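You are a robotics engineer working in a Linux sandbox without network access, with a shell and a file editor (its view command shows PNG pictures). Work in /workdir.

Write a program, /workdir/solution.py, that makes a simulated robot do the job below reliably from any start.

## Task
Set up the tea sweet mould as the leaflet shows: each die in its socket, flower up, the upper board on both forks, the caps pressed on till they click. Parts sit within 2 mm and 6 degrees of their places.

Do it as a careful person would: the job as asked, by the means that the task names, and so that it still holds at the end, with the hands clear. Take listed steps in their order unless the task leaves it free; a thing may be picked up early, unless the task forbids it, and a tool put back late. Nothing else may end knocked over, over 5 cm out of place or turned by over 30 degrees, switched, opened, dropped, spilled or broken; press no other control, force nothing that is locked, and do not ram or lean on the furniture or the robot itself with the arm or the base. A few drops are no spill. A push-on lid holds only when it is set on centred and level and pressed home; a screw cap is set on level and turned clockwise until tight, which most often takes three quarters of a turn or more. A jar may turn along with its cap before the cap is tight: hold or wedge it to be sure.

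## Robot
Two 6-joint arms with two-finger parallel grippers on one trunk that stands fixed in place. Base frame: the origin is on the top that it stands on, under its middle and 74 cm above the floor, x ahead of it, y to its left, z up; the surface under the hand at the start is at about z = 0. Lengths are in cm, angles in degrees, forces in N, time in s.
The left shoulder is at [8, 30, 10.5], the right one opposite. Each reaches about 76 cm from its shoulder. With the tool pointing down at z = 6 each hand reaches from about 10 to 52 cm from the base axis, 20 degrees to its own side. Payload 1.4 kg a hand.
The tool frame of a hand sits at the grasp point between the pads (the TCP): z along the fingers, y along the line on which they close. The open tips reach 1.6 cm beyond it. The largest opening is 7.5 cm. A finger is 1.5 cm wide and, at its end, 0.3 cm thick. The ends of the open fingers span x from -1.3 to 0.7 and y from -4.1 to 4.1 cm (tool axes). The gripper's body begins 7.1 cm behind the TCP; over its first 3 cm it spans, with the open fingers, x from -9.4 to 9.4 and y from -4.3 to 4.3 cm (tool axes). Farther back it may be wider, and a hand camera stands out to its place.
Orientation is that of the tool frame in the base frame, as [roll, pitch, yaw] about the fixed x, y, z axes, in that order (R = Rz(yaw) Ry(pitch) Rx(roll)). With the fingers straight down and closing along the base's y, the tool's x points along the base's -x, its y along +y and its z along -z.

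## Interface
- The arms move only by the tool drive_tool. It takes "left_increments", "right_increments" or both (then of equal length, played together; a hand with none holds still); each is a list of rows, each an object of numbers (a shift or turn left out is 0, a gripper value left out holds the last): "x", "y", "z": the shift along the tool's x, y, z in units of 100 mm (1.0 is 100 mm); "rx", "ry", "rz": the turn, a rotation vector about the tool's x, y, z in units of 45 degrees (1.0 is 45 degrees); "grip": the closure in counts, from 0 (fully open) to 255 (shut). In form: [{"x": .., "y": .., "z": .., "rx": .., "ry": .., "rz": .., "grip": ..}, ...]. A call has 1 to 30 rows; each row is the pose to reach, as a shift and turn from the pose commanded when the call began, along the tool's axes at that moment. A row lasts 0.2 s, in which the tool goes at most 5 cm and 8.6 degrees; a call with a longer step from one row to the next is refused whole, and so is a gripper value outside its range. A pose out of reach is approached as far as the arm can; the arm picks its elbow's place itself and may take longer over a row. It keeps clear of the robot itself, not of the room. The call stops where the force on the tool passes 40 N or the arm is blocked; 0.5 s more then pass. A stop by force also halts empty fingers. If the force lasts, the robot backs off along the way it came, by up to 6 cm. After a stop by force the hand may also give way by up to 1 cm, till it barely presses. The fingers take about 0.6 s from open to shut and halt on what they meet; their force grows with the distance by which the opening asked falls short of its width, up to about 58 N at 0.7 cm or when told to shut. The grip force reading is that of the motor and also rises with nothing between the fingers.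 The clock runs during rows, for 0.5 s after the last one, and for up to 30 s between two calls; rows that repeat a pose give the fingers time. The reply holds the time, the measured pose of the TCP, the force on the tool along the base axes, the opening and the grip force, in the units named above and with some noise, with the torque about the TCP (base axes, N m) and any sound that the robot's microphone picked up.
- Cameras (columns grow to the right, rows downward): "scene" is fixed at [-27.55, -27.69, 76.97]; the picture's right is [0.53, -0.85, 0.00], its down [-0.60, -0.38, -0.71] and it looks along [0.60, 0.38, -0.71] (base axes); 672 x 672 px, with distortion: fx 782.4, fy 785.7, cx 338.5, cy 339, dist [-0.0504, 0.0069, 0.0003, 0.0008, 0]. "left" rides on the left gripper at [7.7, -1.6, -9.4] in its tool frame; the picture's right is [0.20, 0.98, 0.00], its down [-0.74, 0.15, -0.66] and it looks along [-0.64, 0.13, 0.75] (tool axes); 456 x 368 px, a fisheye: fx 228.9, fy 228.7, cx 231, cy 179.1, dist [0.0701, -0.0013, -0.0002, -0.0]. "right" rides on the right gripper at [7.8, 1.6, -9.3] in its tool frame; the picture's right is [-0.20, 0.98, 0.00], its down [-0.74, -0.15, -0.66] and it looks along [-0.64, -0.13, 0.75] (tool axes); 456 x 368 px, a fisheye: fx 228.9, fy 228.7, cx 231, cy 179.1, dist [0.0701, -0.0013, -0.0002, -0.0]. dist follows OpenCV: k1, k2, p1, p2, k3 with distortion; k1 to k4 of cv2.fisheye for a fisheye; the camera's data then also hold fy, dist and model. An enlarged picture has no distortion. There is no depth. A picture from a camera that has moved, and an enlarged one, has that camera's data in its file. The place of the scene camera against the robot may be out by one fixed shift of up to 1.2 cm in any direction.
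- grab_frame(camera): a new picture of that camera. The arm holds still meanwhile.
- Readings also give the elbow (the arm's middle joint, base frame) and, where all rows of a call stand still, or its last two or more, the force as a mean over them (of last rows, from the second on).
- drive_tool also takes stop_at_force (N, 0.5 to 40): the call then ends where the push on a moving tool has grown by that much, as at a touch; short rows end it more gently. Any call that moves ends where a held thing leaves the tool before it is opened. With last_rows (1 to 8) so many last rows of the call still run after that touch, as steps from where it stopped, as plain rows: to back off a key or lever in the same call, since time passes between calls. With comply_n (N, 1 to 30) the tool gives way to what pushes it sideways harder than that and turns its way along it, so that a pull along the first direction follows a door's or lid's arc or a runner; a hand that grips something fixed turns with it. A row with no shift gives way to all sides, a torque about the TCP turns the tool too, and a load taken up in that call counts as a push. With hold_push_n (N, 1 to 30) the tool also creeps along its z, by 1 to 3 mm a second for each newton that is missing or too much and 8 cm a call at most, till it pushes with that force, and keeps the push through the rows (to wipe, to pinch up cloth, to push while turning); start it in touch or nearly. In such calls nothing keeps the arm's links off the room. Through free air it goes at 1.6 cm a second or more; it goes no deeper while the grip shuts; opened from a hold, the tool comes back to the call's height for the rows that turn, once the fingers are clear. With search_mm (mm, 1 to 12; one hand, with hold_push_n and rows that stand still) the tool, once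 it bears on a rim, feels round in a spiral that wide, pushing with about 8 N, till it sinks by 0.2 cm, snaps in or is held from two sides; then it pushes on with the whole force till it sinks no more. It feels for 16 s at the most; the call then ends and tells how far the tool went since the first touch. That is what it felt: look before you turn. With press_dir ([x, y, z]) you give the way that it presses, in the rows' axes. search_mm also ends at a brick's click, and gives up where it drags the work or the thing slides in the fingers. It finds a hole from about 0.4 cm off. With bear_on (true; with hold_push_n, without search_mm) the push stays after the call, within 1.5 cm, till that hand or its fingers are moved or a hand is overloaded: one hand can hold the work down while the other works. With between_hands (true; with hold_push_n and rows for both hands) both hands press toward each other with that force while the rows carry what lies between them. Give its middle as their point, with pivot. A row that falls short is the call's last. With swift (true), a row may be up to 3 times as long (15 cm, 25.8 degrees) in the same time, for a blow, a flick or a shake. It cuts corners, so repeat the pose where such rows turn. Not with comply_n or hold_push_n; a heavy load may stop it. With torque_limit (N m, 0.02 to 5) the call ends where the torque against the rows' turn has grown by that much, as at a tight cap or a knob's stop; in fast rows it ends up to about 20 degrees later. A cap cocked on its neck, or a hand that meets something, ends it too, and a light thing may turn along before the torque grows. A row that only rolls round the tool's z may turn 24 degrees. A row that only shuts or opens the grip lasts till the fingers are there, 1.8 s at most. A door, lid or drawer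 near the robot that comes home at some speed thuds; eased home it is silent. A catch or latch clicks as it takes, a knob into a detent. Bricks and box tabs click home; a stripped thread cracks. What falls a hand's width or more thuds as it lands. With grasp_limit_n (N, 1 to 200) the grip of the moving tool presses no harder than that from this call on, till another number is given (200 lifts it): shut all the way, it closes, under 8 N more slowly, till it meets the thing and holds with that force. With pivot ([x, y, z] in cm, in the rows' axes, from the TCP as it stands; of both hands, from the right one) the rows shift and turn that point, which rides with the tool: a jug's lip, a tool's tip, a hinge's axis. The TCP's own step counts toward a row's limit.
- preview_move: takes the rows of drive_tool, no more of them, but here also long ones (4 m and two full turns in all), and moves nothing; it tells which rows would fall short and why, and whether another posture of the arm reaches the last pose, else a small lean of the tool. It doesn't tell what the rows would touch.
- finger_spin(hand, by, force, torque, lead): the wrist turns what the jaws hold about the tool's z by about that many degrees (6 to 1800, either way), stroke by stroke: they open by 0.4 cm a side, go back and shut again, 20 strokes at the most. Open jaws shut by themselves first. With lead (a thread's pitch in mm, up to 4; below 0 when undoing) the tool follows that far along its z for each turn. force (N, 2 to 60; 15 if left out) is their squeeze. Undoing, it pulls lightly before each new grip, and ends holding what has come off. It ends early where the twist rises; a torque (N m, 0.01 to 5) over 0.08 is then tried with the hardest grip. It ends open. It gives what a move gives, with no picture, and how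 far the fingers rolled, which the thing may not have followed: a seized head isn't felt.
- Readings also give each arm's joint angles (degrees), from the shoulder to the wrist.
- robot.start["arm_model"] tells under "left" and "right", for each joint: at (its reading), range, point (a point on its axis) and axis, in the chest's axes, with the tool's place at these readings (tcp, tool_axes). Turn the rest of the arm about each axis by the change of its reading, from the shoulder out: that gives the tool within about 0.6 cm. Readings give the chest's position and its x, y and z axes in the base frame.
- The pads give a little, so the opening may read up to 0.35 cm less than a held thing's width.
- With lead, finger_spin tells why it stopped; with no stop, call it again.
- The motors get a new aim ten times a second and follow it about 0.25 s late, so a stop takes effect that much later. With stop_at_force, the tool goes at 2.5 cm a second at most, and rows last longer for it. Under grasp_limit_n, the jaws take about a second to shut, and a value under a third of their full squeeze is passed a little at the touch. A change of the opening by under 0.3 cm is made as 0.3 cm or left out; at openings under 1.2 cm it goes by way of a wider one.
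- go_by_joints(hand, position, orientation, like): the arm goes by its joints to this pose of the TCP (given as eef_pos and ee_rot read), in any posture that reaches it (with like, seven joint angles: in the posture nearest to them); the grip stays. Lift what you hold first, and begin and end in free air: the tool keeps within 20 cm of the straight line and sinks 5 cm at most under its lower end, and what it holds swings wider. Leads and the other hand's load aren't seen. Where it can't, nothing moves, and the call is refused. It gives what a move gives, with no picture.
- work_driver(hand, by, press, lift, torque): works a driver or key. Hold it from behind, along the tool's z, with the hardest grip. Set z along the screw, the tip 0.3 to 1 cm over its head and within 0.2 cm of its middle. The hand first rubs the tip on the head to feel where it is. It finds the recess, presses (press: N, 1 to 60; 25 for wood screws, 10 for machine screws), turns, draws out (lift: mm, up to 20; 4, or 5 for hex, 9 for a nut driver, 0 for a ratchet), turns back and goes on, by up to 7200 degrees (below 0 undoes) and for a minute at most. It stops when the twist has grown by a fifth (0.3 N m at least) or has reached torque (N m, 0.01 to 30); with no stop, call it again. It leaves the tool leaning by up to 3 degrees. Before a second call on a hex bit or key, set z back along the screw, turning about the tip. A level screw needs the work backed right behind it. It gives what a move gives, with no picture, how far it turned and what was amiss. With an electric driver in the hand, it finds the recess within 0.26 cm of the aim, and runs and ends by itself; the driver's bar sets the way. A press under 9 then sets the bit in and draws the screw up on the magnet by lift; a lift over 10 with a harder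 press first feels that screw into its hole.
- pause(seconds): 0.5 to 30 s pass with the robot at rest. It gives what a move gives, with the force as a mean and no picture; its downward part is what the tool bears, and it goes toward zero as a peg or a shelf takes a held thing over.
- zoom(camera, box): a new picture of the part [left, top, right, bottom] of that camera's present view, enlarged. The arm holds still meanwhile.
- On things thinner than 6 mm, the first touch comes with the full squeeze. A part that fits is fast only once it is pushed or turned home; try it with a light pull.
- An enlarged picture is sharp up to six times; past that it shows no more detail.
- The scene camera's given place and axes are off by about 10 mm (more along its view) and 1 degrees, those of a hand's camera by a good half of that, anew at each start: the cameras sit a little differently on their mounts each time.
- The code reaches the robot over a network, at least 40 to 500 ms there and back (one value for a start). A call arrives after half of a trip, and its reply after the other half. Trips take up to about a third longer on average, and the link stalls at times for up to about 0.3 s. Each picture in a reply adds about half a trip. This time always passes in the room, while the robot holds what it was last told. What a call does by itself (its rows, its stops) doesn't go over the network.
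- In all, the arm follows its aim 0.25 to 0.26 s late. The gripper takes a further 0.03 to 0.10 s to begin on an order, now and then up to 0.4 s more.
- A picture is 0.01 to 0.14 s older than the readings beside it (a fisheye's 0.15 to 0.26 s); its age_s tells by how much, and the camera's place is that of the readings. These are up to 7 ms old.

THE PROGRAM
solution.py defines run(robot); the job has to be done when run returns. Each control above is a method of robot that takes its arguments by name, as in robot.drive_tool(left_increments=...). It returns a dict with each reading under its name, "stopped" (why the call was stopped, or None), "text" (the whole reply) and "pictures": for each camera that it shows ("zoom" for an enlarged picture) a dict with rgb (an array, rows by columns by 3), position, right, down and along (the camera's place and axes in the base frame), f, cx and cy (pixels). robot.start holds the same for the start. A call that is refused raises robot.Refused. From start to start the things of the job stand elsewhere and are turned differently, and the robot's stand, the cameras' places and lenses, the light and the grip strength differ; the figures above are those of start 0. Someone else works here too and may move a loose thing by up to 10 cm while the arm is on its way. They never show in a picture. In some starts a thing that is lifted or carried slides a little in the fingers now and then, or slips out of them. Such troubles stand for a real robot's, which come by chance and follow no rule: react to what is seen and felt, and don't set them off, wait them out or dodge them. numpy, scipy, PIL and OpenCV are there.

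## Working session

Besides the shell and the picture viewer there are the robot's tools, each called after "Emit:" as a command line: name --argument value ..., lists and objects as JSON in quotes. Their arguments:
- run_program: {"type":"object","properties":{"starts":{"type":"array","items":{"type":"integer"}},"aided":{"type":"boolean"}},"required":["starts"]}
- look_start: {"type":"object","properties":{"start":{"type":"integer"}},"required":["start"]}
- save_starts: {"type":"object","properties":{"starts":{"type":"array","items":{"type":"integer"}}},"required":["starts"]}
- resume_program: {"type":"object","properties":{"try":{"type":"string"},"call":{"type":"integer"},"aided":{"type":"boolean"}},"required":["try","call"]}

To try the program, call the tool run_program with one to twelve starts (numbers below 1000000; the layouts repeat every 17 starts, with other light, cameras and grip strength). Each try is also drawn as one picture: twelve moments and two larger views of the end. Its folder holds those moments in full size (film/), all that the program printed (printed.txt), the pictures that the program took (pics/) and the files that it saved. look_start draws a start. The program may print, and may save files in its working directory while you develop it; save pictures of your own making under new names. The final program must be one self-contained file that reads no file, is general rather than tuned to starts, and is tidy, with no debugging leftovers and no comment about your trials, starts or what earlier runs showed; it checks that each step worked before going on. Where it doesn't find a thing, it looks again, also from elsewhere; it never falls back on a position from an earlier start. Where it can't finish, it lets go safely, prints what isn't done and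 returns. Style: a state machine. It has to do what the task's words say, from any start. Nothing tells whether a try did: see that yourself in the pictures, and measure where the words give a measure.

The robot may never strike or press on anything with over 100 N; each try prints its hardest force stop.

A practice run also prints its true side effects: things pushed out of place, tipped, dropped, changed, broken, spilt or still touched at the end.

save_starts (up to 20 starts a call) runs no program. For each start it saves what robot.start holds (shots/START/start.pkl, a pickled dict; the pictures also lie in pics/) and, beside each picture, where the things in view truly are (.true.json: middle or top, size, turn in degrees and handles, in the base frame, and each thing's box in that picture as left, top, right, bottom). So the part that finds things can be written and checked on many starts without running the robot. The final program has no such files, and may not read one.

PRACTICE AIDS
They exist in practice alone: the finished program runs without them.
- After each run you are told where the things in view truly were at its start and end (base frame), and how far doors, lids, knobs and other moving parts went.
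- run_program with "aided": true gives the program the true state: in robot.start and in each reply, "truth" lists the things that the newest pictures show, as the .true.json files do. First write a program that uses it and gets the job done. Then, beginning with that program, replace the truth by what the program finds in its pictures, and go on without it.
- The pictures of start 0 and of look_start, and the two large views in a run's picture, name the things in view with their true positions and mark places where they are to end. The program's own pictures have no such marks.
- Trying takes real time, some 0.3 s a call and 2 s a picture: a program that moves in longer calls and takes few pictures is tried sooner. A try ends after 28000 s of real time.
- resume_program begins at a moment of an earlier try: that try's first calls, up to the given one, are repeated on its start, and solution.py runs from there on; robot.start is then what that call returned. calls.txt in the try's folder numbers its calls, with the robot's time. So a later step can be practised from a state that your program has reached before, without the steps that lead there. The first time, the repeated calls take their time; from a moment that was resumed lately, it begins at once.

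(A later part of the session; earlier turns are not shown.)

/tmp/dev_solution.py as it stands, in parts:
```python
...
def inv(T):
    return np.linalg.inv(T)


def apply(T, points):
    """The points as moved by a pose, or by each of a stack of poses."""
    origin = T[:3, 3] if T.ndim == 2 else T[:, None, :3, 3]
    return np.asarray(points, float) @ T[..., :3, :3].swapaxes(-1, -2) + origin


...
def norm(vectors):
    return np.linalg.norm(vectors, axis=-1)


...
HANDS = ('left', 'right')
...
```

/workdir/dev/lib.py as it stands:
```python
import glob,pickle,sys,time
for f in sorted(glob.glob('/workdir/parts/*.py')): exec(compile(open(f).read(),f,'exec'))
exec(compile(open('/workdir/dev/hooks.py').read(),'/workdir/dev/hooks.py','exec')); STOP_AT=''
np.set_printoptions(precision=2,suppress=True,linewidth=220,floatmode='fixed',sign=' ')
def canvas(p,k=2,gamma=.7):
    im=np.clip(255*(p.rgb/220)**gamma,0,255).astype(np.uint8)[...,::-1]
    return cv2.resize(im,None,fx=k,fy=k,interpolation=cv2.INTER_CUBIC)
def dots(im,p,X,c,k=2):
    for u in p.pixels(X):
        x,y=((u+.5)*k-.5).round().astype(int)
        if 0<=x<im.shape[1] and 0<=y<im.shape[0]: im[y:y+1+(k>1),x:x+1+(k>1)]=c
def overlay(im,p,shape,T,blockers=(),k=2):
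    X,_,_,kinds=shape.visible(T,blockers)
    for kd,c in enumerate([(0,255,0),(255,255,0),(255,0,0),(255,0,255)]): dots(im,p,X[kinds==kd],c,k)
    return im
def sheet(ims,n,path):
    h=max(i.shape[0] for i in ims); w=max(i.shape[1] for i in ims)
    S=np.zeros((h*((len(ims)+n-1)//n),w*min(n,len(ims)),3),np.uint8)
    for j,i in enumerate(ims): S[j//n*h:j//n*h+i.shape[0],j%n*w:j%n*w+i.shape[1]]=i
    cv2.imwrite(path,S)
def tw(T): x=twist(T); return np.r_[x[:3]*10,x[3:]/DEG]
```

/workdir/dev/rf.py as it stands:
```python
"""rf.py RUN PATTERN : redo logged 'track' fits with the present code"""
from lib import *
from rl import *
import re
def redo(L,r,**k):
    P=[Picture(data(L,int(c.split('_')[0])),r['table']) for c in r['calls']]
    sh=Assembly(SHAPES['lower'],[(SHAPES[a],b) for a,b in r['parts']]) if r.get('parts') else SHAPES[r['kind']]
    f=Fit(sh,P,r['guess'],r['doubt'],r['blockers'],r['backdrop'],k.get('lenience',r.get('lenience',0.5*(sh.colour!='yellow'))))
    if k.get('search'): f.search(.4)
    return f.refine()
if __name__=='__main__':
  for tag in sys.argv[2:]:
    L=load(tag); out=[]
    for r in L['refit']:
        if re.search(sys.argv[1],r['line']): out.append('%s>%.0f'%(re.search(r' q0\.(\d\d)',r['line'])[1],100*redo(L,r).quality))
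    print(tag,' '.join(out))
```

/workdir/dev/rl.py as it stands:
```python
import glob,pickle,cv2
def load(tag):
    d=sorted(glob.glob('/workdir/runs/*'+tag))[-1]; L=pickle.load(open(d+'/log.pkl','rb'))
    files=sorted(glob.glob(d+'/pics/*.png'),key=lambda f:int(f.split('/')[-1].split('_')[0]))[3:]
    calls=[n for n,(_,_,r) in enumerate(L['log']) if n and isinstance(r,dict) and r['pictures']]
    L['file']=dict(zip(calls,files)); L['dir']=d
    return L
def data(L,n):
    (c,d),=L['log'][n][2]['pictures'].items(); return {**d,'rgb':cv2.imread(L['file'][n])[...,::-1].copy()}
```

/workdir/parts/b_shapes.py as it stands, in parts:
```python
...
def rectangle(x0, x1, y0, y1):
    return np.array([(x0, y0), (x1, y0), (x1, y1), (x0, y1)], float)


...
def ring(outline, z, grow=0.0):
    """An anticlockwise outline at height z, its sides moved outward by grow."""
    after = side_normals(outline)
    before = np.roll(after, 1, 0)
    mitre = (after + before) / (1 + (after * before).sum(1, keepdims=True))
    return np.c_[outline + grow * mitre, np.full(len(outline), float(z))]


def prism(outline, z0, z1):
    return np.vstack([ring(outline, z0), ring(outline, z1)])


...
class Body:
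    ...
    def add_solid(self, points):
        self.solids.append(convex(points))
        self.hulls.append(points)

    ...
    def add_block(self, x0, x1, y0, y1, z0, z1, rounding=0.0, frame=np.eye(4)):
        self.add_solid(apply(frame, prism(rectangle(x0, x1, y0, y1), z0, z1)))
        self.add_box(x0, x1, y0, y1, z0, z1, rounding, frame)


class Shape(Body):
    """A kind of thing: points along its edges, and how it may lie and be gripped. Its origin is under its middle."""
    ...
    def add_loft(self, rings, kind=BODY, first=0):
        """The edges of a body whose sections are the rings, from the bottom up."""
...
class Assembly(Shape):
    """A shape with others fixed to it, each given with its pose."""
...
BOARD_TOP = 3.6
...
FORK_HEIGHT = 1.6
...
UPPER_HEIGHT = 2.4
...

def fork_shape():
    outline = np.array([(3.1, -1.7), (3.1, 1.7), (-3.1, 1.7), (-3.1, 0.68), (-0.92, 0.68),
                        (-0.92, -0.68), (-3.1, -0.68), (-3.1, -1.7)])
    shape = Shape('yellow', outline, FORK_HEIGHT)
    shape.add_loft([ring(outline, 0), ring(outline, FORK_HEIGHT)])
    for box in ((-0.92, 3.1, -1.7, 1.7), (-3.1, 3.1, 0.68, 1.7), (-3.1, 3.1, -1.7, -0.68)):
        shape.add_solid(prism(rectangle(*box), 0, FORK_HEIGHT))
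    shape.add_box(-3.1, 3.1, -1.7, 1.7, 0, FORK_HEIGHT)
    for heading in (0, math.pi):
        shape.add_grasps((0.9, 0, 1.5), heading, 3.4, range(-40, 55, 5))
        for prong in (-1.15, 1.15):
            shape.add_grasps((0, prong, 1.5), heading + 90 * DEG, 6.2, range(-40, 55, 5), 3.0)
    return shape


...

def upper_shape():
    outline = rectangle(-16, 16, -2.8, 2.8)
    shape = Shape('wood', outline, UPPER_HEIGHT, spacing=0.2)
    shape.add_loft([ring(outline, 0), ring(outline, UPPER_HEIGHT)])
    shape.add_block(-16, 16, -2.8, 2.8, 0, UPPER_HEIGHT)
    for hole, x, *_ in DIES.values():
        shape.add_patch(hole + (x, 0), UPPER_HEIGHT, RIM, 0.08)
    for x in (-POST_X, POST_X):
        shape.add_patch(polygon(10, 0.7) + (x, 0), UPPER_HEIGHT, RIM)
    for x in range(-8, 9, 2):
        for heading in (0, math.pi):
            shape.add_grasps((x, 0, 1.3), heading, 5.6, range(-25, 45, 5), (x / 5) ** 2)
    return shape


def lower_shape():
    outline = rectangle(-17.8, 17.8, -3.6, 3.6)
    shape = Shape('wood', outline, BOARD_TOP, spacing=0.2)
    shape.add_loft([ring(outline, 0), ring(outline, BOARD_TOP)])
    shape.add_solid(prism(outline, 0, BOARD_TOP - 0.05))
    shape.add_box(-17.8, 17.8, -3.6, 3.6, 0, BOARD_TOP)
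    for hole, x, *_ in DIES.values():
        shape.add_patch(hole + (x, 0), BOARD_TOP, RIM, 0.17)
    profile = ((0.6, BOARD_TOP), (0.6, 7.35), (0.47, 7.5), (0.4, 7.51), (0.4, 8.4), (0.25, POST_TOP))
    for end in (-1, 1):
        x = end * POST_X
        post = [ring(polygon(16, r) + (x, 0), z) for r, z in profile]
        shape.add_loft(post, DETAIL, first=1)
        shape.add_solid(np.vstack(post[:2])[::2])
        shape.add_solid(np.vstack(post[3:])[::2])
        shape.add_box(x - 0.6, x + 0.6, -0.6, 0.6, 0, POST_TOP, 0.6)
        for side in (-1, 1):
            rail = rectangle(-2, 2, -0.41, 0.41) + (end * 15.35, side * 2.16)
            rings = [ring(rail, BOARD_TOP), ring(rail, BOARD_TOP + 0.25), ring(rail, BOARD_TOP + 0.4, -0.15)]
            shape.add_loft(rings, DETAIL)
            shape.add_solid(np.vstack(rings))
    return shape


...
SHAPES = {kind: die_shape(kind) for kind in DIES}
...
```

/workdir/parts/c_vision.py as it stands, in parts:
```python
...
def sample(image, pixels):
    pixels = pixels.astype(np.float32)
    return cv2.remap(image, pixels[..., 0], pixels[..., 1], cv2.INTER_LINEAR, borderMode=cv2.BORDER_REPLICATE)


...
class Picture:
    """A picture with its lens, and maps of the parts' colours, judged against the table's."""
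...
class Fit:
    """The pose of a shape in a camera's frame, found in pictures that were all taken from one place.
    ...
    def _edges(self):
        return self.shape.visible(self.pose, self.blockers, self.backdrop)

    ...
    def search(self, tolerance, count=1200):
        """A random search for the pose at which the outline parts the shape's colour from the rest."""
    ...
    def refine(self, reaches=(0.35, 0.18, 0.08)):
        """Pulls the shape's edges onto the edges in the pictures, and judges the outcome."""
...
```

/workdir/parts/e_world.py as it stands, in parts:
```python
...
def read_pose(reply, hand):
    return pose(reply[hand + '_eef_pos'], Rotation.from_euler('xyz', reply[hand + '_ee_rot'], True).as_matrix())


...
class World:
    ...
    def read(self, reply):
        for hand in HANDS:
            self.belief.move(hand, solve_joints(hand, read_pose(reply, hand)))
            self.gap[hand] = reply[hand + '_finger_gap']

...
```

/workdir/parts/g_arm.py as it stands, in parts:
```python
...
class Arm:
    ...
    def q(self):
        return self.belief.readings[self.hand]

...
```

View /tmp/a.png

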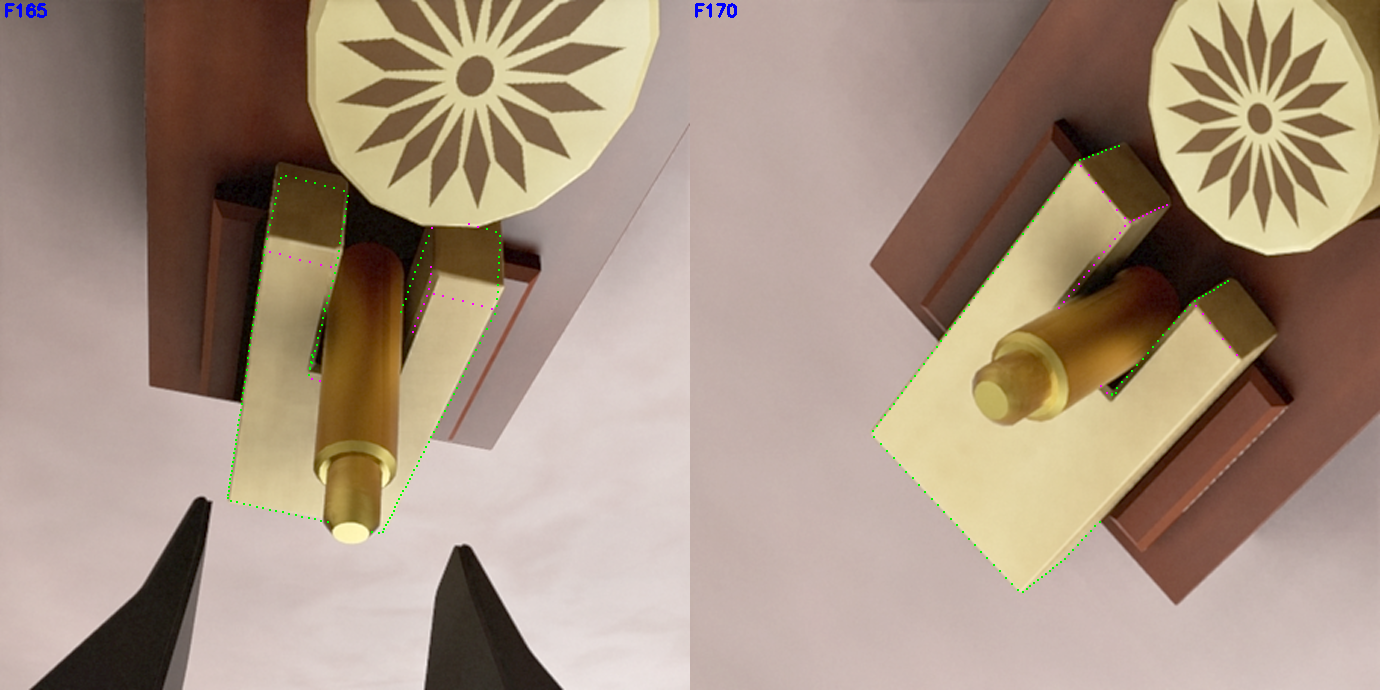

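```bash
cd /workdir/dev && cat > var1.py <<'E'
from rf import *
import random
def fork(ch,slot=0.68,end=-0.92,inner=True):
    outline = np.array([(3.1, -1.7), (3.1, 1.7), (-3.1, 1.7), (-3.1, slot), (end, slot),(end, -slot), (-3.1, -slot), (-3.1, -1.7)])
    s=Shape('yellow', outline, FORK_HEIGHT)
    s.add_loft([ring(outline,0,-ch),ring(outline,ch),ring(outline,1.6-ch),ring(outline,1.6,-ch)] if ch else [ring(outline,0),ring(outline,1.6)])
    for box in ((end, 3.1, -1.7, 1.7), (-3.1, 3.1, slot, 1.7), (-3.1, 3.1, -1.7, -slot)):
        o=rectangle(*box); s.add_solid(np.vstack([ring(o,0,-ch),ring(o,ch),ring(o,1.6-ch),ring(o,1.6,-ch)]))
    return s
def cases(pat,n,smin=40):
    C=[]
    for d in sorted(glob.glob('/workdir/runs/015*')):
        L=load(d.split('/')[-1]); R=[r for r in L['refit'] if re.search(pat,r['line']) and float(re.search(r' s(\d+) ',r['line'])[1])>smin and float(re.search(r' q([\d.]+)',r['line'])[1])>.6]
        random.seed(0)
        for r in random.sample(R,min(n,len(R))): C.append((r,[Picture(data(L,int(c.split('_')[0])),r['table']) for c in r['calls']]))
    return C
def ev(C,sh,label):
    o=[]
    for r,P in C:
        f=Fit(sh(r) if callable(sh) else sh,P,r['guess'],r['doubt'],r['blockers'],r['backdrop'],r['lenience']).refine()
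        o.append((f.quality,10*(norm(apply(f.pose,f.shape.middle))-norm(apply(f.guess,f.shape.middle)))))
    o=np.array(o); print(label,'q %.3f p10 %.2f depth %.2f sd %.2f'%(o[:,0].mean(),np.percentile(o[:,0],10),o[:,1].mean(),o[:,1].std()),len(o),flush=True)
if __name__=='__main__':
    C=cases('track fork',5)
    for a in ((0,),(.05,),(.08,),(.1,),(.13,),(.1,.64),(.1,.72),(.1,.6),(.1,.64,-.85),(.1,.64,-1.0)): ev(C,fork(*a),a)
E
python var1.py
```

```text
(0,) q 0.839 p10 0.78 depth -0.11 sd 1.00 55
(0.05,) q 0.833 p10 0.75 depth -0.73 sd 1.03 55
(0.08,) q 0.831 p10 0.76 depth -1.07 sd 1.09 55
(0.1,) q 0.817 p10 0.73 depth -1.21 sd 1.15 55
(0.13,) q 0.785 p10 0.68 depth -1.39 sd 1.24 55
(0.1, 0.64) q 0.827 p10 0.75 depth -1.34 sd 1.28 55
(0.1, 0.72) q 0.804 p10 0.70 depth -1.07 sd 1.04 55
(0.1, 0.6) q 0.820 p10 0.73 depth -1.35 sd 1.34 55
(0.1, 0.64, -0.85) q 0.795 p10 0.71 depth -1.30 sd 1.26 55
(0.1, 0.64, -1.0) q 0.830 p10 0.75 depth -1.20 sd 1.29 55
```

```bash
cd /workdir/dev && cat > var2.py <<'E'
from var1 import *
C=cases('track fork',1,70)
ims=[]
for r,P in C[:6]:
    f=Fit(fork(.06,.65,-.95),P,r['guess'],r['doubt'],r['blockers'],r['backdrop'],r['lenience']).refine()
    p=P[0]; im=canvas(p,1,.7); X,_,_,k=f._edges(); dots(im,p,X,(255,0,0),1); cv2.putText(im,'%.2f'%f.quality,(5,20),0,.6,(0,0,255)); ims.append(im); print(im.shape)
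sheet(ims[:4],2,'/tmp/a.png')
E
python var2.py
```

```text
(456, 456, 3)
(456, 456, 3)
(456, 456, 3)
(456, 456, 3)
(456, 456, 3)
(456, 456, 3)
```

View /tmp/a.png

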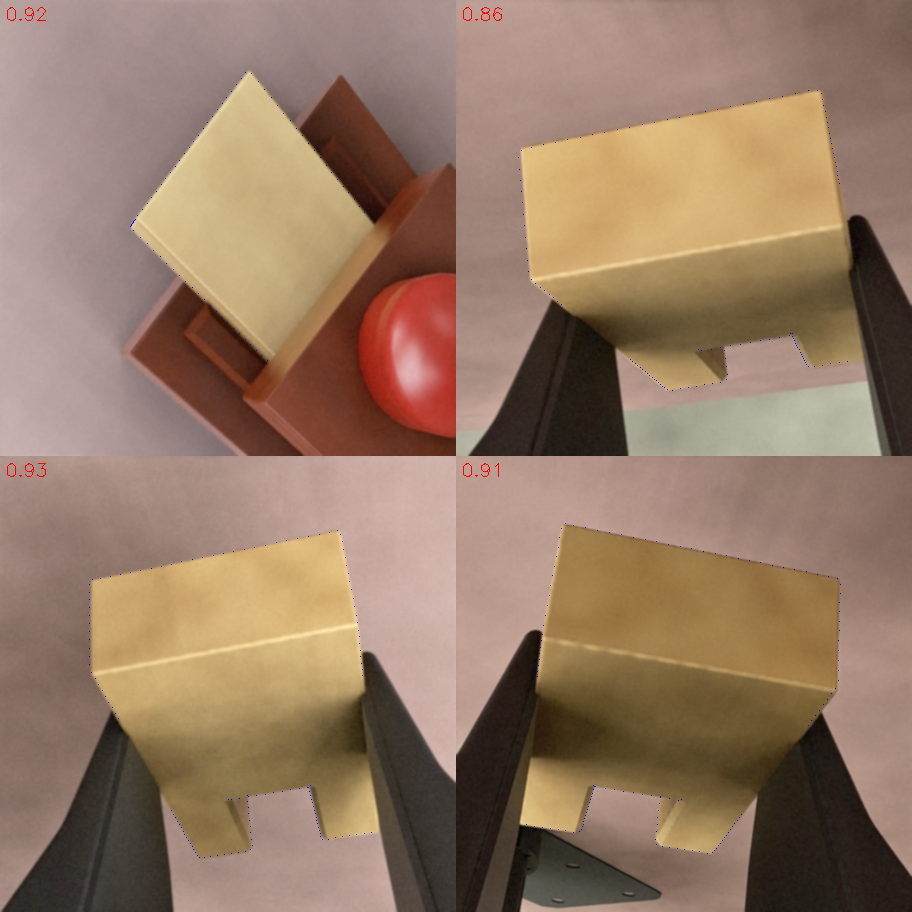

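```bash
cd /workdir/dev && cat > var3.py <<'E'
from var1 import *
import lib,inspect
src=open('../parts/b_shapes.py').read()
def variant(fn,*reps):
    s=src[src.index('def '+fn):]; s=s[:s.index('\n\n\n')]
    for a,b in reps: assert a in s,a; s=s.replace(a,b)
    g=dict(vars(lib)); exec(s,g); return g[fn]()
if __name__=='__main__':
  if sys.argv[1]=='f':
    C=cases('track fork',6)
    for sh,slot,end in ((0,.68,.92),(0,.65,.95),(.02,.65,.95),(.03,.65,.95),(.04,.65,.95),(.03,.62,.95),(.03,.65,1.0),(.03,.62,1.0),(.03,.68,.95)):
        ev(C,variant('fork_shape',('0.68',str(slot)),('0.92',str(end)),('[ring(outline, 0), ring(outline, FORK_HEIGHT)]',f'[ring(outline,{sh},-{sh}),ring(outline,1.6-{sh},-{sh})]'),('prism(rectangle(*box), 0, FORK_HEIGHT)',f'prism(ring(rectangle(*box),0,-{sh})[:,:2], {sh}, FORK_HEIGHT-{sh})')),(sh,slot,end))
    ev(C,fork(.06,.65,.95),'ch')
  else:
    C=cases('track upper',4,15)
    for ch in (0,.08,.12,.16,.2):
        ev(C,variant('upper_shape',('[ring(outline, 0), ring(outline, UPPER_HEIGHT)]',f'R:=[ring(outline,0,-{ch}),ring(outline,{ch}+.001),ring(outline,2.399-{ch}),ring(outline,2.4,-{ch})]' if ch else 'R:=[ring(outline, 0), ring(outline, UPPER_HEIGHT)]'),('shape.add_block(-16, 16, -2.8, 2.8, 0, UPPER_HEIGHT)','shape.add_solid(np.vstack(R))')),('upper',ch))
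    C=cases('track lower',5,15)
    for ch in (0,.08,.12,.16,.2,.25):
        S=variant('lower_shape',('[ring(outline, 0), ring(outline, BOARD_TOP)]',f'R:=[ring(outline,0,-{ch}),ring(outline,{ch}+.001),ring(outline,3.599-{ch}),ring(outline,3.6,-{ch})]' if ch else 'R:=[ring(outline, 0), ring(outline, BOARD_TOP)]'),('shape.add_solid(prism(outline, 0, BOARD_TOP - 0.05))','shape.add_solid(np.vstack(R)*(1,1,.986))'))
        ev(C,lambda r:Assembly(S,[(SHAPES[a],b) for a,b in r['parts']]) if r['parts'] else S,('lower',ch))
E
python var3.py f > /tmp/o1 & python var3.py b; wait; cat /tmp/o1
```

```text
('upper', 0) q 0.940 p10 0.92 depth 0.16 sd 0.46 44
('upper', 0.08) q 0.940 p10 0.92 depth -0.38 sd 0.51 44
('upper', 0.12) q 0.939 p10 0.91 depth -0.64 sd 0.54 44
('upper', 0.16) q 0.929 p10 0.90 depth -0.91 sd 0.60 44
('upper', 0.2) q 0.907 p10 0.81 depth -1.16 sd 0.64 44
('lower', 0) q 0.898 p10 0.85 depth 0.15 sd 0.54 60
('lower', 0.08) q 0.895 p10 0.84 depth -0.13 sd 0.55 60
('lower', 0.12) q 0.894 p10 0.84 depth -0.27 sd 0.62 60
('lower', 0.16) q 0.884 p10 0.83 depth -0.41 sd 0.72 60
('lower', 0.2) q 0.871 p10 0.81 depth -0.54 sd 0.80 60
('lower', 0.25) q 0.850 p10 0.75 depth -0.67 sd 0.91 60
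(0, 0.68, 0.92) q 0.847 p10 0.78 depth -0.07 sd 0.96 66
(0, 0.65, 0.95) q 0.853 p10 0.77 depth -0.10 sd 0.96 66
(0.02, 0.65, 0.95) q 0.847 p10 0.77 depth -1.43 sd 1.08 66
(0.03, 0.65, 0.95) q 0.847 p10 0.78 depth -2.13 sd 1.18 66
(0.04, 0.65, 0.95) q 0.839 p10 0.76 depth -2.80 sd 1.32 66
(0.03, 0.62, 0.95) q 0.850 p10 0.78 depth -2.15 sd 1.21 66
(0.03, 0.65, 1.0) q 0.843 p10 0.75 depth -2.09 sd 1.18 66
(0.03, 0.62, 1.0) q 0.846 p10 0.77 depth -2.11 sd 1.21 66
(0.03, 0.68, 0.95) q 0.841 p10 0.77 depth -2.12 sd 1.18 66
ch q 0.721 p10 0.65 depth -0.91 sd 1.06 66
```

```bash
cd /workdir && cat > dev/st.py <<'E'
import glob,re,sys,numpy as np,collections
np.set_printoptions(precision=1,suppress=True,linewidth=200,floatmode='fixed',sign=' ')
D=collections.defaultdict(list)
for f in glob.glob('/workdir/runs/%s*/notes.txt'%sys.argv[1]):
    st=''
    for l in open(f):
        if ' STATE ' in l: st=l.split()[-1]
        m=re.search(r'(INSERTED|WIGGLED|JUDGED) (\w+) (\w+).*\[(.*)\]',l)
        if m: D['die' if m[3]=='die' else m[2],m[1],st].append([float(v) for v in m[4].split()])
for k in sorted(D):
    a=np.array(D[k]); print(*k,len(a),'med',np.median(a,0),'max',abs(a).max(0))
E
python dev/st.py 015; grep -h -B1 -E 'WIGGLED' runs/015*/notes.txt | grep -v track | grep -v '^--' | cut -c1-120 >/dev/null; for f in runs/015*/notes.txt; do grep -E 'INSERTED|WIGGLED' $f | grep -B1 WIGGLED | grep -v '^--' | sed "s/^/${f:9:7} /" | cut -c1-110; done
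```

```text
cap INSERTED insert 21 med [ 0.1  0.0  1.2  0.0 -0.1  0.0] max [ 1.6  1.0  9.9  1.2  0.7  0.4]
cap JUDGED inspect 21 med [ 0.2  0.0  0.0 -0.1 -0.1  0.0] max [ 0.9  0.6  0.1  0.1  0.1  1.1]
cap JUDGED release 21 med [ 0.2  0.1 -0.1 -0.5 -0.6  0.0] max [ 1.6  0.8  1.9  2.4  2.7  1.1]
cap WIGGLED insert 2 med [ 0.9 -0.1  0.2 -0.5  0.4 -0.0] max [ 1.1  0.2  0.8  0.5  0.7  0.6]
die INSERTED insert 58 med [-0.2 -0.3  0.9  0.0  0.0  0.0] max [  1.7   1.7  10.6   1.0   1.0   0.6]
die JUDGED inspect 117 med [-0.1  0.0  0.1  0.1  0.1 -0.1] max [ 1.1  0.8  0.1  0.1  0.1  1.0]
die JUDGED release 57 med [-0.1 -0.2  0.9  0.1  0.1  0.0] max [ 1.3  1.1  1.8  1.0  0.9  0.7]
die WIGGLED insert 8 med [-0.4 -0.2  0.7  0.2  0.1 -0.2] max [  2.1   1.8  10.6   1.3   1.2   0.4]
fork INSERTED insert 24 med [ 0.2  0.0 -0.2  0.1 -0.1  0.0] max [ 1.2  0.8  3.9  1.1  0.6  0.5]
fork JUDGED inspect 71 med [ 0.4 -0.1 -0.1  0.1 -0.1  0.1] max [ 2.4  0.6  2.4  0.4  1.5  1.1]
fork JUDGED release 24 med [ 0.3  0.0 -0.3  0.3 -0.1 -0.1] max [ 3.1  0.7  1.2  2.5  2.2  1.1]
fork WIGGLED insert 2 med [ 0.2  0.3  1.4  0.0 -0.1 -0.1] max [ 0.5  0.4  2.4  0.4  0.3  0.1]
upper INSERTED insert 11 med [ 0.2  0.2  0.2  0.0 -0.1  0.1] max [ 0.8  1.5  1.4  0.3  0.6  0.2]
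upper JUDGED inspect 44 med [ 0.1 -0.2 -0.1  0.0  0.0  0.0] max [ 0.6  2.4  0.4  0.1  0.1  0.4]
upper JUDGED release 11 med [ 0.0 -0.2 -0.3  0.0 -0.1 -0.1] max [ 1.7  3.7  1.4  0.4  0.6  0.2]
start13 164 230s INSERTED square die [0.5 -0.1 7.9 0.6 -0.2 0.0]
start13 167 236s WIGGLED square die [-0.3 -0.7 0.3 -0.2 -0.1 -0.3]
start14 404 454s INSERTED cap by the diamond die [1.6 1.0 8.5 -0.4 0.3 -0.0]
start14 407 460s WIGGLED cap by the diamond die [0.6 -0.2 0.8 -0.5 0.7 -0.6]
start15 197 240s INSERTED diamond die [-0.9 -0.2 8.1 0.4 -0.2 0.3]
start15 200 246s WIGGLED diamond die [-0.8 -0.9 0.7 0.0 0.4 0.4]
start15 348 496s INSERTED round die [-0.1 0.3 3.6 1.0 -0.4 0.1]
start15 351 502s WIGGLED round die [0.0 0.5 1.0 1.3 -0.4 -0.2]
start15 442 608s INSERTED fork by the diamond die [-0.1 0.5 3.9 0.5 -0.2 -0.2]
start15 445 613s WIGGLED fork by the diamond die [-0.0 0.4 0.4 0.4 -0.3 -0.1]
start15 586 774s INSERTED cap by the diamond die [-0.6 0.7 9.9 1.2 -0.7 -0.0]
start15 589 780s WIGGLED cap by the diamond die [1.1 0.1 -0.3 -0.4 0.1 0.5]
start16 257 329s INSERTED diamond die [-0.6 1.0 8.6 0.5 -0.3 -0.1]
start16 260 335s WIGGLED diamond die [-0.5 -0.5 0.7 0.0 0.1 -0.0]sed: -e expression #1, char 13: unknown option to 's'
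sed: -e expression #1, char 13: unknown option to 's'
sed: -e expression #1, char 13: unknown option to 's'
sed: -e expression #1, char 13: unknown option to 's'
sed: -e expression #1, char 13: unknown option to 's'
sed: -e expression #1, char 13: unknown option to 's'
sed: -e expression #1, char 13: unknown option to 's'
```

```bash
cd /workdir && ./n 15 | grep -E 'MOVED' | awk '{printf "%s %s %s; ",$1,$4,$NF}'; echo; ./n 15 | grep -E 'identify (round|lower|upper)' | cut -c1-170; ./n 15 | awk '$1>=238 && $1<=272' | cut -c1-150
```

```text
41 lower 6.38; 46 lower 8.09; 47 upper 5.84; 48 diamond 5.89; 97 lower 14.12; 98 upper 14.21; 99 hexagonal 7.49; 100 diamond 13.34; 108 square 6.44; 109 lower 8.47; 110 oval 5.85; 122 lower 7.74; 152 lower 13.75; 166 diamond 5.00; 167 lower 18.95; 168 upper 7.80; 182 lower 17.60; 225 lower 14.44; 231 lower 5.73; 259 upper 6.30; 260 fork 5.20; 360 fork 11.77; 361 fork 10.40; 374 lower 9.16; 402 cap 12.81; 418 lower 18.87; 421 lower 4.74; 433 lower 5.94; 433 fork 5.76; 452 lower 28.79; 460 lower 4.93; 522 lower 5.91; 522 upper 5.61; 574 lower 25.04; 580 lower 7.72; 594 lower 6.03; 597 lower 19.62; 
14 18s identify lower scene rival 0.46 [48.9 -12.1 -0.0] -48.81 0.00 F3 q0.87 p0.00 e147 s15 [1.3 -4.1 -7.9 0.0 -0.0 1.3]
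15 18s identify upper scene rival 0.26 [34.5 -23.0 0.0] -50.53 0.00 F4 q0.99 p0.00 e138 s17 [4.1 -1.0 -1.7 -0.6 -0.3 4.2]
17 18s identify round scene rival 0.00 [36.9 13.2 0.0] 0.00 0.00 F6 q0.00 p0.00 e0 s0 [0.0 0.0 0.0 0.0 0.0 0.0]
22 18s identify round scene rival 0.00 [-7.5 38.9 0.0] 11.25 0.00 F11 q0.00 p0.00 e0 s0 [0.0 0.0 0.0 0.0 0.0 0.0]
28 40s identify round left rival 0.00 [17.2 -31.7 0.0] 11.25 0.00 F14 q0.00 p0.00 e0 s0 [0.0 0.0 0.0 0.0 0.0 0.0]
29 40s identify round left rival 0.00 [36.2 11.7 0.0] 0.00 0.00 F15 q0.00 p0.00 e0 s0 [0.0 0.0 0.0 0.0 0.0 0.0]
30 40s identify round left rival 0.00 [34.8 5.2 0.0] 0.00 0.00 F16 q0.00 p0.00 e0 s0 [0.0 0.0 0.0 0.0 0.0 0.0]
31 40s identify round left rival 0.00 [47.5 -29.0 0.0] 11.25 0.00 F17 q0.00 p0.00 e0 s0 [0.0 0.0 0.0 0.0 0.0 0.0]
32 40s identify round left rival 0.00 [41.0 -60.3 0.0] 0.00 0.00 F18 q0.00 p0.00 e0 s0 [0.0 0.0 0.0 0.0 0.0 0.0]
35 46s identify round left rival 0.00 [15.8 -13.2 0.0] 11.25 0.00 F19 q0.00 p0.00 e0 s0 [0.0 0.0 0.0 0.0 0.0 0.0]
53 74s identify round right rival 0.53 [15.8 -26.8 0.0] 11.25 0.00 F41 q0.98 p0.98 e48 s55 [-2.1 -0.8 1.5 -0.1 -0.1 5.9]
57 85s identify round left rival 0.00 [11.3 62.7 0.0] 0.00 0.00 F42 q0.00 p0.00 e0 s0 [0.0 0.0 0.0 0.0 0.0 0.0]
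58 85s identify round left rival 0.00 [35.9 6.5 0.0] 0.00 0.00 F43 q0.00 p0.00 e0 s0 [0.0 0.0 0.0 0.0 0.0 0.0]
59 85s identify round left rival 0.00 [37.3 13.2 0.0] 0.00 0.00 F44 q0.00 p0.00 e0 s0 [0.0 0.0 0.0 0.0 0.0 0.0]
63 91s identify round scene rival 0.00 [35.4 13.9 0.0] 0.00 0.00 F52 q0.00 p0.00 e0 s0 [0.0 0.0 0.0 0.0 0.0 0.0]
64 91s identify round scene rival 0.00 [33.3 7.2 0.0] 0.00 0.00 F53 q0.00 p0.00 e0 s0 [0.0 0.0 0.0 0.0 0.0 0.0]
69 102s identify round left rival 0.00 [18.6 -32.6 0.0] 0.00 0.00 F55 q0.00 p0.00 e0 s0 [0.0 0.0 0.0 0.0 0.0 0.0]
70 102s identify round left rival 0.00 [35.8 5.5 0.0] 0.00 0.00 F56 q0.00 p0.00 e0 s0 [0.0 0.0 0.0 0.0 0.0 0.0]
71 102s identify round left rival 0.00 [17.2 -13.8 0.0] 0.00 0.00 F57 q0.00 p0.00 e0 s0 [0.0 0.0 0.0 0.0 0.0 0.0]
72 102s identify round left rival 0.00 [50.5 -27.8 0.0] 11.25 0.00 F58 q0.00 p0.00 e0 s0 [0.0 0.0 0.0 0.0 0.0 0.0]
73 102s identify round left rival 0.00 [37.5 12.4 0.0] 0.00 0.00 F59 q0.00 p0.00 e0 s0 [0.0 0.0 0.0 0.0 0.0 0.0]
74 102s identify round left rival 0.00 [42.5 -57.9 0.0] 11.25 0.00 F60 q0.00 p0.00 e0 s0 [0.0 0.0 0.0 0.0 0.0 0.0]
75 102s identify round left rival 0.00 [55.1 -46.1 0.0] 0.00 0.00 F61 q0.00 p0.00 e0 s0 [0.0 0.0 0.0 0.0 0.0 0.0]
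76 102s identify round left rival 0.00 [69.3 -38.1 0.0] 0.00 0.00 F62 q0.00 p0.00 e0 s0 [0.0 0.0 0.0 0.0 0.0 0.0]
77 102s identify round left rival 0.00 [70.5 16.8 0.0] 0.00 0.00 F63 q0.00 p0.00 e0 s0 [0.0 0.0 0.0 0.0 0.0 0.0]
78 102s identify round left rival 0.00 [72.7 16.2 0.0] 0.00 0.00 F64 q0.00 p0.00 e0 s0 [0.0 0.0 0.0 0.0 0.0 0.0]
81 112s identify round left rival 0.00 [19.0 -31.4 0.0] 0.00 0.00 F65 q0.00 p0.00 e0 s0 [0.0 0.0 0.0 0.0 0.0 0.0]
82 112s identify round left rival 0.00 [17.1 -13.5 0.0] 11.25 0.00 F66 q0.00 p0.00 e0 s0 [0.0 0.0 0.0 0.0 0.0 0.0]
83 112s identify round left rival 0.00 [35.9 6.2 0.0] 0.00 0.00 F67 q0.00 p0.00 e0 s0 [0.0 0.0 0.0 0.0 0.0 0.0]
84 112s identify round left rival 0.00 [40.7 -54.1 0.0] 11.25 0.00 F68 q0.00 p0.00 e0 s0 [0.0 0.0 0.0 0.0 0.0 0.0]
85 112s identify round left rival 0.00 [37.1 13.1 0.0] 11.25 0.00 F69 q0.00 p0.00 e0 s0 [0.0 0.0 0.0 0.0 0.0 0.0]
86 112s identify round left rival 0.00 [51.8 -39.3 0.0] 11.25 0.00 F70 q0.00 p0.00 e0 s0 [0.0 0.0 0.0 0.0 0.0 0.0]
87 112s identify round left rival 0.00 [50.7 -28.7 0.0] 11.25 0.00 F71 q0.00 p0.00 e0 s0 [0.0 0.0 0.0 0.0 0.0 0.0]
92 125s identify round left rival 0.00 [5.9 74.3 0.0] 0.00 0.00 F73 q0.00 p0.00 e0 s0 [0.0 0.0 0.0 0.0 0.0 0.0]
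93 125s identify round left rival 0.00 [-7.4 58.7 0.0] 0.00 0.00 F74 q0.00 p0.00 e0 s0 [0.0 0.0 0.0 0.0 0.0 0.0]
251 310s identify round left rival 0.00 [16.1 -29.7 0.0] 11.25 0.00 F158 q0.00 p0.00 e0 s0 [0.0 0.0 0.0 0.0 0.0 0.0]
261 330s identify round right rival 0.59 [15.1 -26.8 0.0] 0.00 0.00 F165 q0.97 p0.98 e48 s48 [-0.2 -1.4 1.6 0.4 -0.1 17.0]
268 348s identify round left rival 0.00 [16.2 -28.8 0.0] 11.25 0.00 F166 q0.00 p0.00 e0 s0 [0.0 0.0 0.0 0.0 0.0 0.0]
279 369s identify upper right rival 0.13 [48.1 -16.9 -0.0] 142.11 0.00 F172 q0.21 p0.00 e69 s24 [3.1 -8.1 0.6 -1.6 -1.4 -7.5]
280 369s identify round right rival 0.56 [15.0 -26.7 0.0] 0.00 0.00 F173 q0.97 p0.98 e48 s52 [0.9 -2.5 1.7 -0.0 0.0 -5.2]
287 380s identify lower scene rival 0.42 [46.3 -10.8 -0.0] -48.81 0.00 F183 q0.96 p0.68 e268 s15 [5.1 -9.0 3.2 -0.5 0.2 1.9]
293 396s identify round left rival 0.00 [16.0 -29.8 0.0] 0.00 0.00 F184 q0.00 p0.00 e0 s0 [0.0 0.0 0.0 0.0 0.0 0.0]
302 415s identify round right rival 0.53 [15.5 -27.0 0.0] 11.25 0.00 F190 q0.99 p0.98 e48 s50 [-2.2 1.0 2.0 0.1 0.0 6.1]
308 434s identify round left rival 0.00 [15.9 -29.8 0.0] 11.25 0.00 F191 q0.00 p0.00 e0 s0 [0.0 0.0 0.0 0.0 0.0 0.0]
317 456s identify round right rival 0.58 [15.3 -27.1 0.0] 0.00 0.00 F197 q0.97 p0.98 e48 s53 [-0.8 3.2 0.8 -0.0 -0.1 -5.1]
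240 287s track lower board right 1.30 F154 q0.93 p0.86 e87 s58 [-0.0 -0.8 0.1 -0.2 -0.1 -0.1]
240 287s track oval die right 0.37 F155 q0.68 p0.56 e23 s42 [0.2 -0.1 0.0 -0.1 -0.3 -0.2]
240 287s INSERTED oval die [-0.7 -0.2 0.3 0.2 -0.0 0.1]
240 287s STATE release
244 291s track lower board right 2.61 F156 q0.95 p0.91 e123 s46 [0.7 -0.5 0.7 -0.4 -0.2 0.1]
244 291s track oval die right 0.26 F157 q0.86 p0.79 e28 s41 [-0.2 0.2 0.4 0.4 -0.0 0.3]
244 291s JUDGED oval die True 0.27 [-0.8 -0.1 0.6 0.6 -0.1 0.3]
244 291s STATE choose
244 291s PLAN round die left 9.17 round die 45.00
244 291s STATE approach
244 291s travel right 2 [-60.0 -22.0 98.0 80.0 0.0 0.0]
247 299s travel left 5 [-73.4 53.2 43.2 53.4 35.5 45.5]
251 310s identify round left rival 0.00 [16.1 -29.7 0.0] 11.25 0.00 F158 q0.00 p0.00 e0 s0 [0.0 0.0 0.0 0.0 0.0 0.0]
251 310s SETBACK the round die is not where it was
251 310s STATE recover
254 315s SETBACK a pose is out of reach
254 315s STATE recover
254 315s STATE choose
254 315s travel left 6 [60.0 -22.0 98.0 80.0 0.0 0.0]
259 330s   first upper board right F159 q0.97 p0.00 e136 s11 [-7.6 -4.4 0.3 -0.4 0.1 -0.1]
259 330s   MOVED upper board 6.30
259 330s track upper board right 1.30 F160 q0.98 p0.00 e136 s11 [-7.7 -4.3 0.4 -0.2 0.1 -0.1]
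259 330s track fork 1 right 1.72 F161 q0.80 p0.00 e17 s8 [-1.8 -1.6 -0.5 0.3 1.7 1.1]
260 330s   first fork 2 right F162 q0.56 p0.00 e26 s32 [-0.4 -5.7 -0.7 0.2 -1.8 -2.0]
260 330s   MOVED fork 2 5.20
260 330s track fork 2 right 1.04 F163 q0.84 p0.00 e27 s32 [-1.5 -7.1 0.7 0.1 -0.2 -0.4]
260 330s track cap 2 right 2.99 F164 q0.95 p0.00 e12 s9 [-1.4 0.5 -0.2 -4.4 -2.5 1.9]
261 330s identify round right rival 0.59 [15.1 -26.8 0.0] 0.00 0.00 F165 q0.97 p0.98 e48 s48 [-0.2 -1.4 1.6 0.4 -0.1 17.0]
261 330s PLAN round die left 7.88 round die 44.99
261 330s STATE approach
261 330s travel right 2 [-60.0 -22.0 98.0 80.0 0.0 0.0]
263 336s travel left 4 [-73.3 53.2 43.1 53.8 35.8 46.1]
268 348s identify round left rival 0.00 [16.2 -28.8 0.0] 11.25 0.00 F166 q0.00 p0.00 e0 s0 [0.0 0.0 0.0 0.0 0.0 0.0]
268 348s SETBACK the round die is not where it was
268 348s STATE recover
271 353s SETBACK a pose is out of reach
271 353s STATE recover
271 353s STATE choose
271 353s travel left 5 [60.0 -22.0 98.0 80.0 0.0 0.0]
```

```bash
cd /workdir/dev && python - <<'E'
from lib import *
from rl import *
for d in sorted(glob.glob('/workdir/runs/01[45]*')):
    L=pickle.load(open(d+'/log.pkl','rb')); st=L['log'][0][2]
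    o=[]
    for h in HANDS:
        p=st['pictures'][h]; T=inv(read_pose(st,h)); o+=[*apply(T,p['position']),*(T[:3,:3]@p['along'])]
    print(d[-11:],np.array(o),p['f'],p.get('model'),st['pictures']['scene']['position'])
E
cd ..; ./n 15 | grep -E 'fingers|lower board' | head -40 | cut -c1-130
```

```text
/014_start0 [ 7.58 -1.52 -9.32 -0.64  0.13  0.75  7.89  1.57 -9.24 -0.64 -0.13  0.75] 228.9 fisheye [-27.55 -27.69  76.97]
/014_start1 [ 7.59 -1.53 -9.29 -0.64  0.13  0.75  7.87  1.59 -9.27 -0.64 -0.13  0.75] 228.9 fisheye [ 13.11 -42.56 105.89]
014_start10 [ 7.62 -1.51 -9.34 -0.64  0.13  0.75  7.91  1.58 -9.27 -0.64 -0.13  0.75] 228.9 fisheye [-12.93  78.08 118.93]
014_start11 [ 7.59 -1.50 -9.32 -0.64  0.13  0.75  7.88  1.58 -9.27 -0.64 -0.13  0.75] 228.9 fisheye [-0.48 53.31 80.76]
/014_start2 [ 7.59 -1.51 -9.36 -0.64  0.13  0.75  7.87  1.60 -9.28 -0.64 -0.13  0.75] 228.9 fisheye [  5.20  79.97  98.31]
/014_start5 [ 7.59 -1.50 -9.34 -0.64  0.13  0.75  7.88  1.59 -9.28 -0.64 -0.13  0.76] 228.9 fisheye [-39.23 -30.25  63.60]
/014_start7 [ 7.59 -1.54 -9.34 -0.64  0.13  0.75  7.89  1.58 -9.24 -0.64 -0.13  0.75] 228.9 fisheye [-50.69 -19.90 112.37]
/014_start8 [ 7.59 -1.52 -9.33 -0.64  0.13  0.75  7.88  1.58 -9.22 -0.64 -0.13  0.75] 228.9 fisheye [-41.33   7.92  81.37]
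/015_start0 [ 7.58 -1.52 -9.32 -0.64  0.13  0.75  7.89  1.57 -9.24 -0.64 -0.13  0.75] 228.9 fisheye [-27.55 -27.69  76.97]
/015_start1 [ 7.59 -1.53 -9.29 -0.64  0.13  0.75  7.87  1.59 -9.27 -0.64 -0.13  0.75] 228.9 fisheye [ 13.11 -42.56 105.89]
015_start12 [ 7.60 -1.52 -9.33 -0.64  0.13  0.75  7.90  1.56 -9.24 -0.64 -0.13  0.75] 228.9 fisheye [  0.08 -44.49  87.79]
015_start13 [ 7.61 -1.49 -9.33 -0.64  0.13  0.75  7.89  1.60 -9.25 -0.64 -0.13  0.75] 228.9 fisheye [ -6.36  -7.98 100.38]
015_start14 [ 7.61 -1.54 -9.31 -0.64  0.13  0.76  7.88  1.58 -9.25 -0.64 -0.13  0.76] 228.9 fisheye [-82.18  -5.99  79.39]
015_start15 [ 7.61 -1.51 -9.31 -0.64  0.13  0.75  7.85  1.59 -9.27 -0.64 -0.13  0.76] 228.9 fisheye [-23.23 -13.10  96.85]
015_start16 [ 7.56 -1.50 -9.32 -0.64  0.13  0.75  7.91  1.59 -9.24 -0.64 -0.13  0.76] 228.9 fisheye [-39.98  68.99  95.56]
/015_start4 [ 7.60 -1.50 -9.33 -0.64  0.13  0.75  7.88  1.62 -9.25 -0.64 -0.13  0.75] 228.9 fisheye [-10.88  46.31  82.05]
/015_start5 [ 7.59 -1.50 -9.34 -0.64  0.13  0.75  7.88  1.59 -9.28 -0.64 -0.13  0.76] 228.9 fisheye [-39.23 -30.25  63.60]
/015_start6 [ 7.58 -1.53 -9.33 -0.64  0.13  0.75  7.89  1.60 -9.26 -0.64 -0.13  0.75] 228.9 fisheye [  33.99  123.49   90.09]
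/015_start8 [ 7.59 -1.52 -9.33 -0.64  0.13  0.75  7.88  1.58 -9.22 -0.64 -0.13  0.75] 228.9 fisheye [-41.33   7.92  81.37]
/015_start9 [ 7.61 -1.51 -9.34 -0.64  0.13  0.75  7.90  1.59 -9.24 -0.64 -0.13  0.75] 228.9 fisheye [ 42.20 -81.91  82.12]
5 7s fingers left F0 q0.88 p0.00 e27 s32 [-6.6 2.3 15.6 -0.3 0.3 0.0]
11 16s fingers right F1 q0.91 p0.00 e27 s36 [-0.1 -0.3 0.5 1.1 -0.3 0.3]
41 63s   first lower board right F21 q0.77 p0.00 e127 s12 [26.8 14.3 35.0 5.8 -7.7 -1.6]
41 63s   MOVED lower board 6.38
41 63s track lower board right 5.75 F22 q0.78 p0.00 e127 s12 [26.8 14.4 35.0 5.8 -7.7 -1.6]
46 68s   first lower board right F27 q0.15 p0.00 e124 s12 [1.8 -0.5 0.9 0.1 0.0 0.1]
46 68s   MOVED lower board 8.09
46 68s track lower board right 1.59 F28 q0.80 p0.00 e125 s11 [2.9 7.7 -0.2 -0.4 0.2 -0.2]
61 91s track lower board scene 2.96 F45 q0.92 p0.00 e147 s4 [-2.5 -0.7 -0.6 -0.1 -0.1 0.2]
97 136s   first lower board right F75 q0.22 p0.00 e103 s10 [5.4 1.3 -3.7 0.5 0.8 0.3]
97 136s   MOVED lower board 14.12
97 136s track lower board right 4.42 F76 q0.91 p0.00 e109 s11 [5.6 10.0 -4.0 0.2 0.7 0.8]
109 150s   first lower board right F88 q0.19 p0.00 e35 s33 [-0.3 -3.8 0.0 0.5 -0.2 -0.3]
109 150s   MOVED lower board 8.47
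109 150s track lower board right 3.06 F89 q0.90 p0.00 e39 s31 [-10.7 -7.1 -1.7 0.7 -0.2 -0.8]
122 163s   first lower board right F95 q0.31 p0.00 e133 s27 [2.2 1.6 4.1 1.6 0.8 1.1]
122 163s   MOVED lower board 7.74
122 163s track lower board right 2.13 F96 q0.86 p0.00 e133 s26 [7.7 5.8 0.1 0.6 -0.1 -0.0]
128 170s track lower board right 1.75 F98 q0.82 p0.00 e126 s30 [-0.2 0.7 -0.4 0.3 -0.1 0.1]
131 172s track lower board right 1.98 F100 q0.83 p0.00 e121 s32 [-0.5 -0.4 -0.4 0.2 -0.1 -0.1]
135 176s track lower board right 1.64 F102 q0.82 p0.00 e129 s32 [-0.4 1.4 0.2 0.3 -0.1 0.1]
152 197s   first lower board right F109 q0.15 p0.23 e113 s30 [1.8 -0.9 -0.1 -0.7 -0.9 -0.1]
152 197s   MOVED lower board 13.75
152 197s track lower board right 2.16 F110 q0.85 p0.93 e117 s28 [8.7 8.0 -1.3 -0.2 -0.1 0.1]
155 200s track lower board right 1.29 F112 q0.86 p0.93 e104 s33 [0.5 0.0 -0.7 -0.2 -0.1 -0.1]
158 203s track lower board right 1.74 F114 q0.87 p0.93 e98 s36 [-0.9 -0.7 -0.2 -0.1 -0.0 -0.1]
162 207s track lower board right 2.40 F116 q0.86 p0.93 e111 s35 [0.7 1.3 -0.4 -0.1 -0.2 -0.0]
167 211s   first lower board right F120 q0.25 p0.23 e149 s17 [-1.8 -0.5 -2.1 -0.7 0.4 -0.6]
167 211s   MOVED lower board 18.95
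167 211s track lower board right 3.52 F121 q0.83 p0.78 e138 s17 [-9.3 -11.9 2.0 -0.0 0.2 -0.1]
182 226s   first lower board right F127 q0.27 p0.29 e94 s37 [3.3 0.5 -0.9 0.5 -0.3 0.4]
182 226s   MOVED lower board 17.60
182 226s track lower board right 2.48 F128 q0.94 p0.97 e102 s38 [9.7 11.3 -0.1 -0.4 0.2 0.4]
188 232s track lower board right 1.44 F130 q0.94 p0.97 e90 s48 [0.7 -0.3 0.6 -0.1 0.1 0.0]
194 238s track lower board right 0.69 F132 q0.95 p0.97 e90 s48 [0.1 -0.1 0.3 0.0 0.1 0.0]
197 240s track lower board right 1.56 F134 q0.94 p0.97 e89 s49 [-0.1 -0.6 -0.8 -0.0 0.0 -0.0]
200 246s track lower board right 2.11 F136 q0.95 p0.97 e86 s49 [-0.6 0.0 0.8 0.1 -0.0 -0.0]
204 250s track lower board right 2.90 F138 q0.94 p0.97 e89 s47 [0.6 1.4 0.0 -0.1 0.1 0.1]
225 275s   first lower board right F144 q0.24 p0.33 e88 s36 [0.4 -0.2 -0.7 0.1 -0.3 0.8]
225 275s   MOVED lower board 14.44
```

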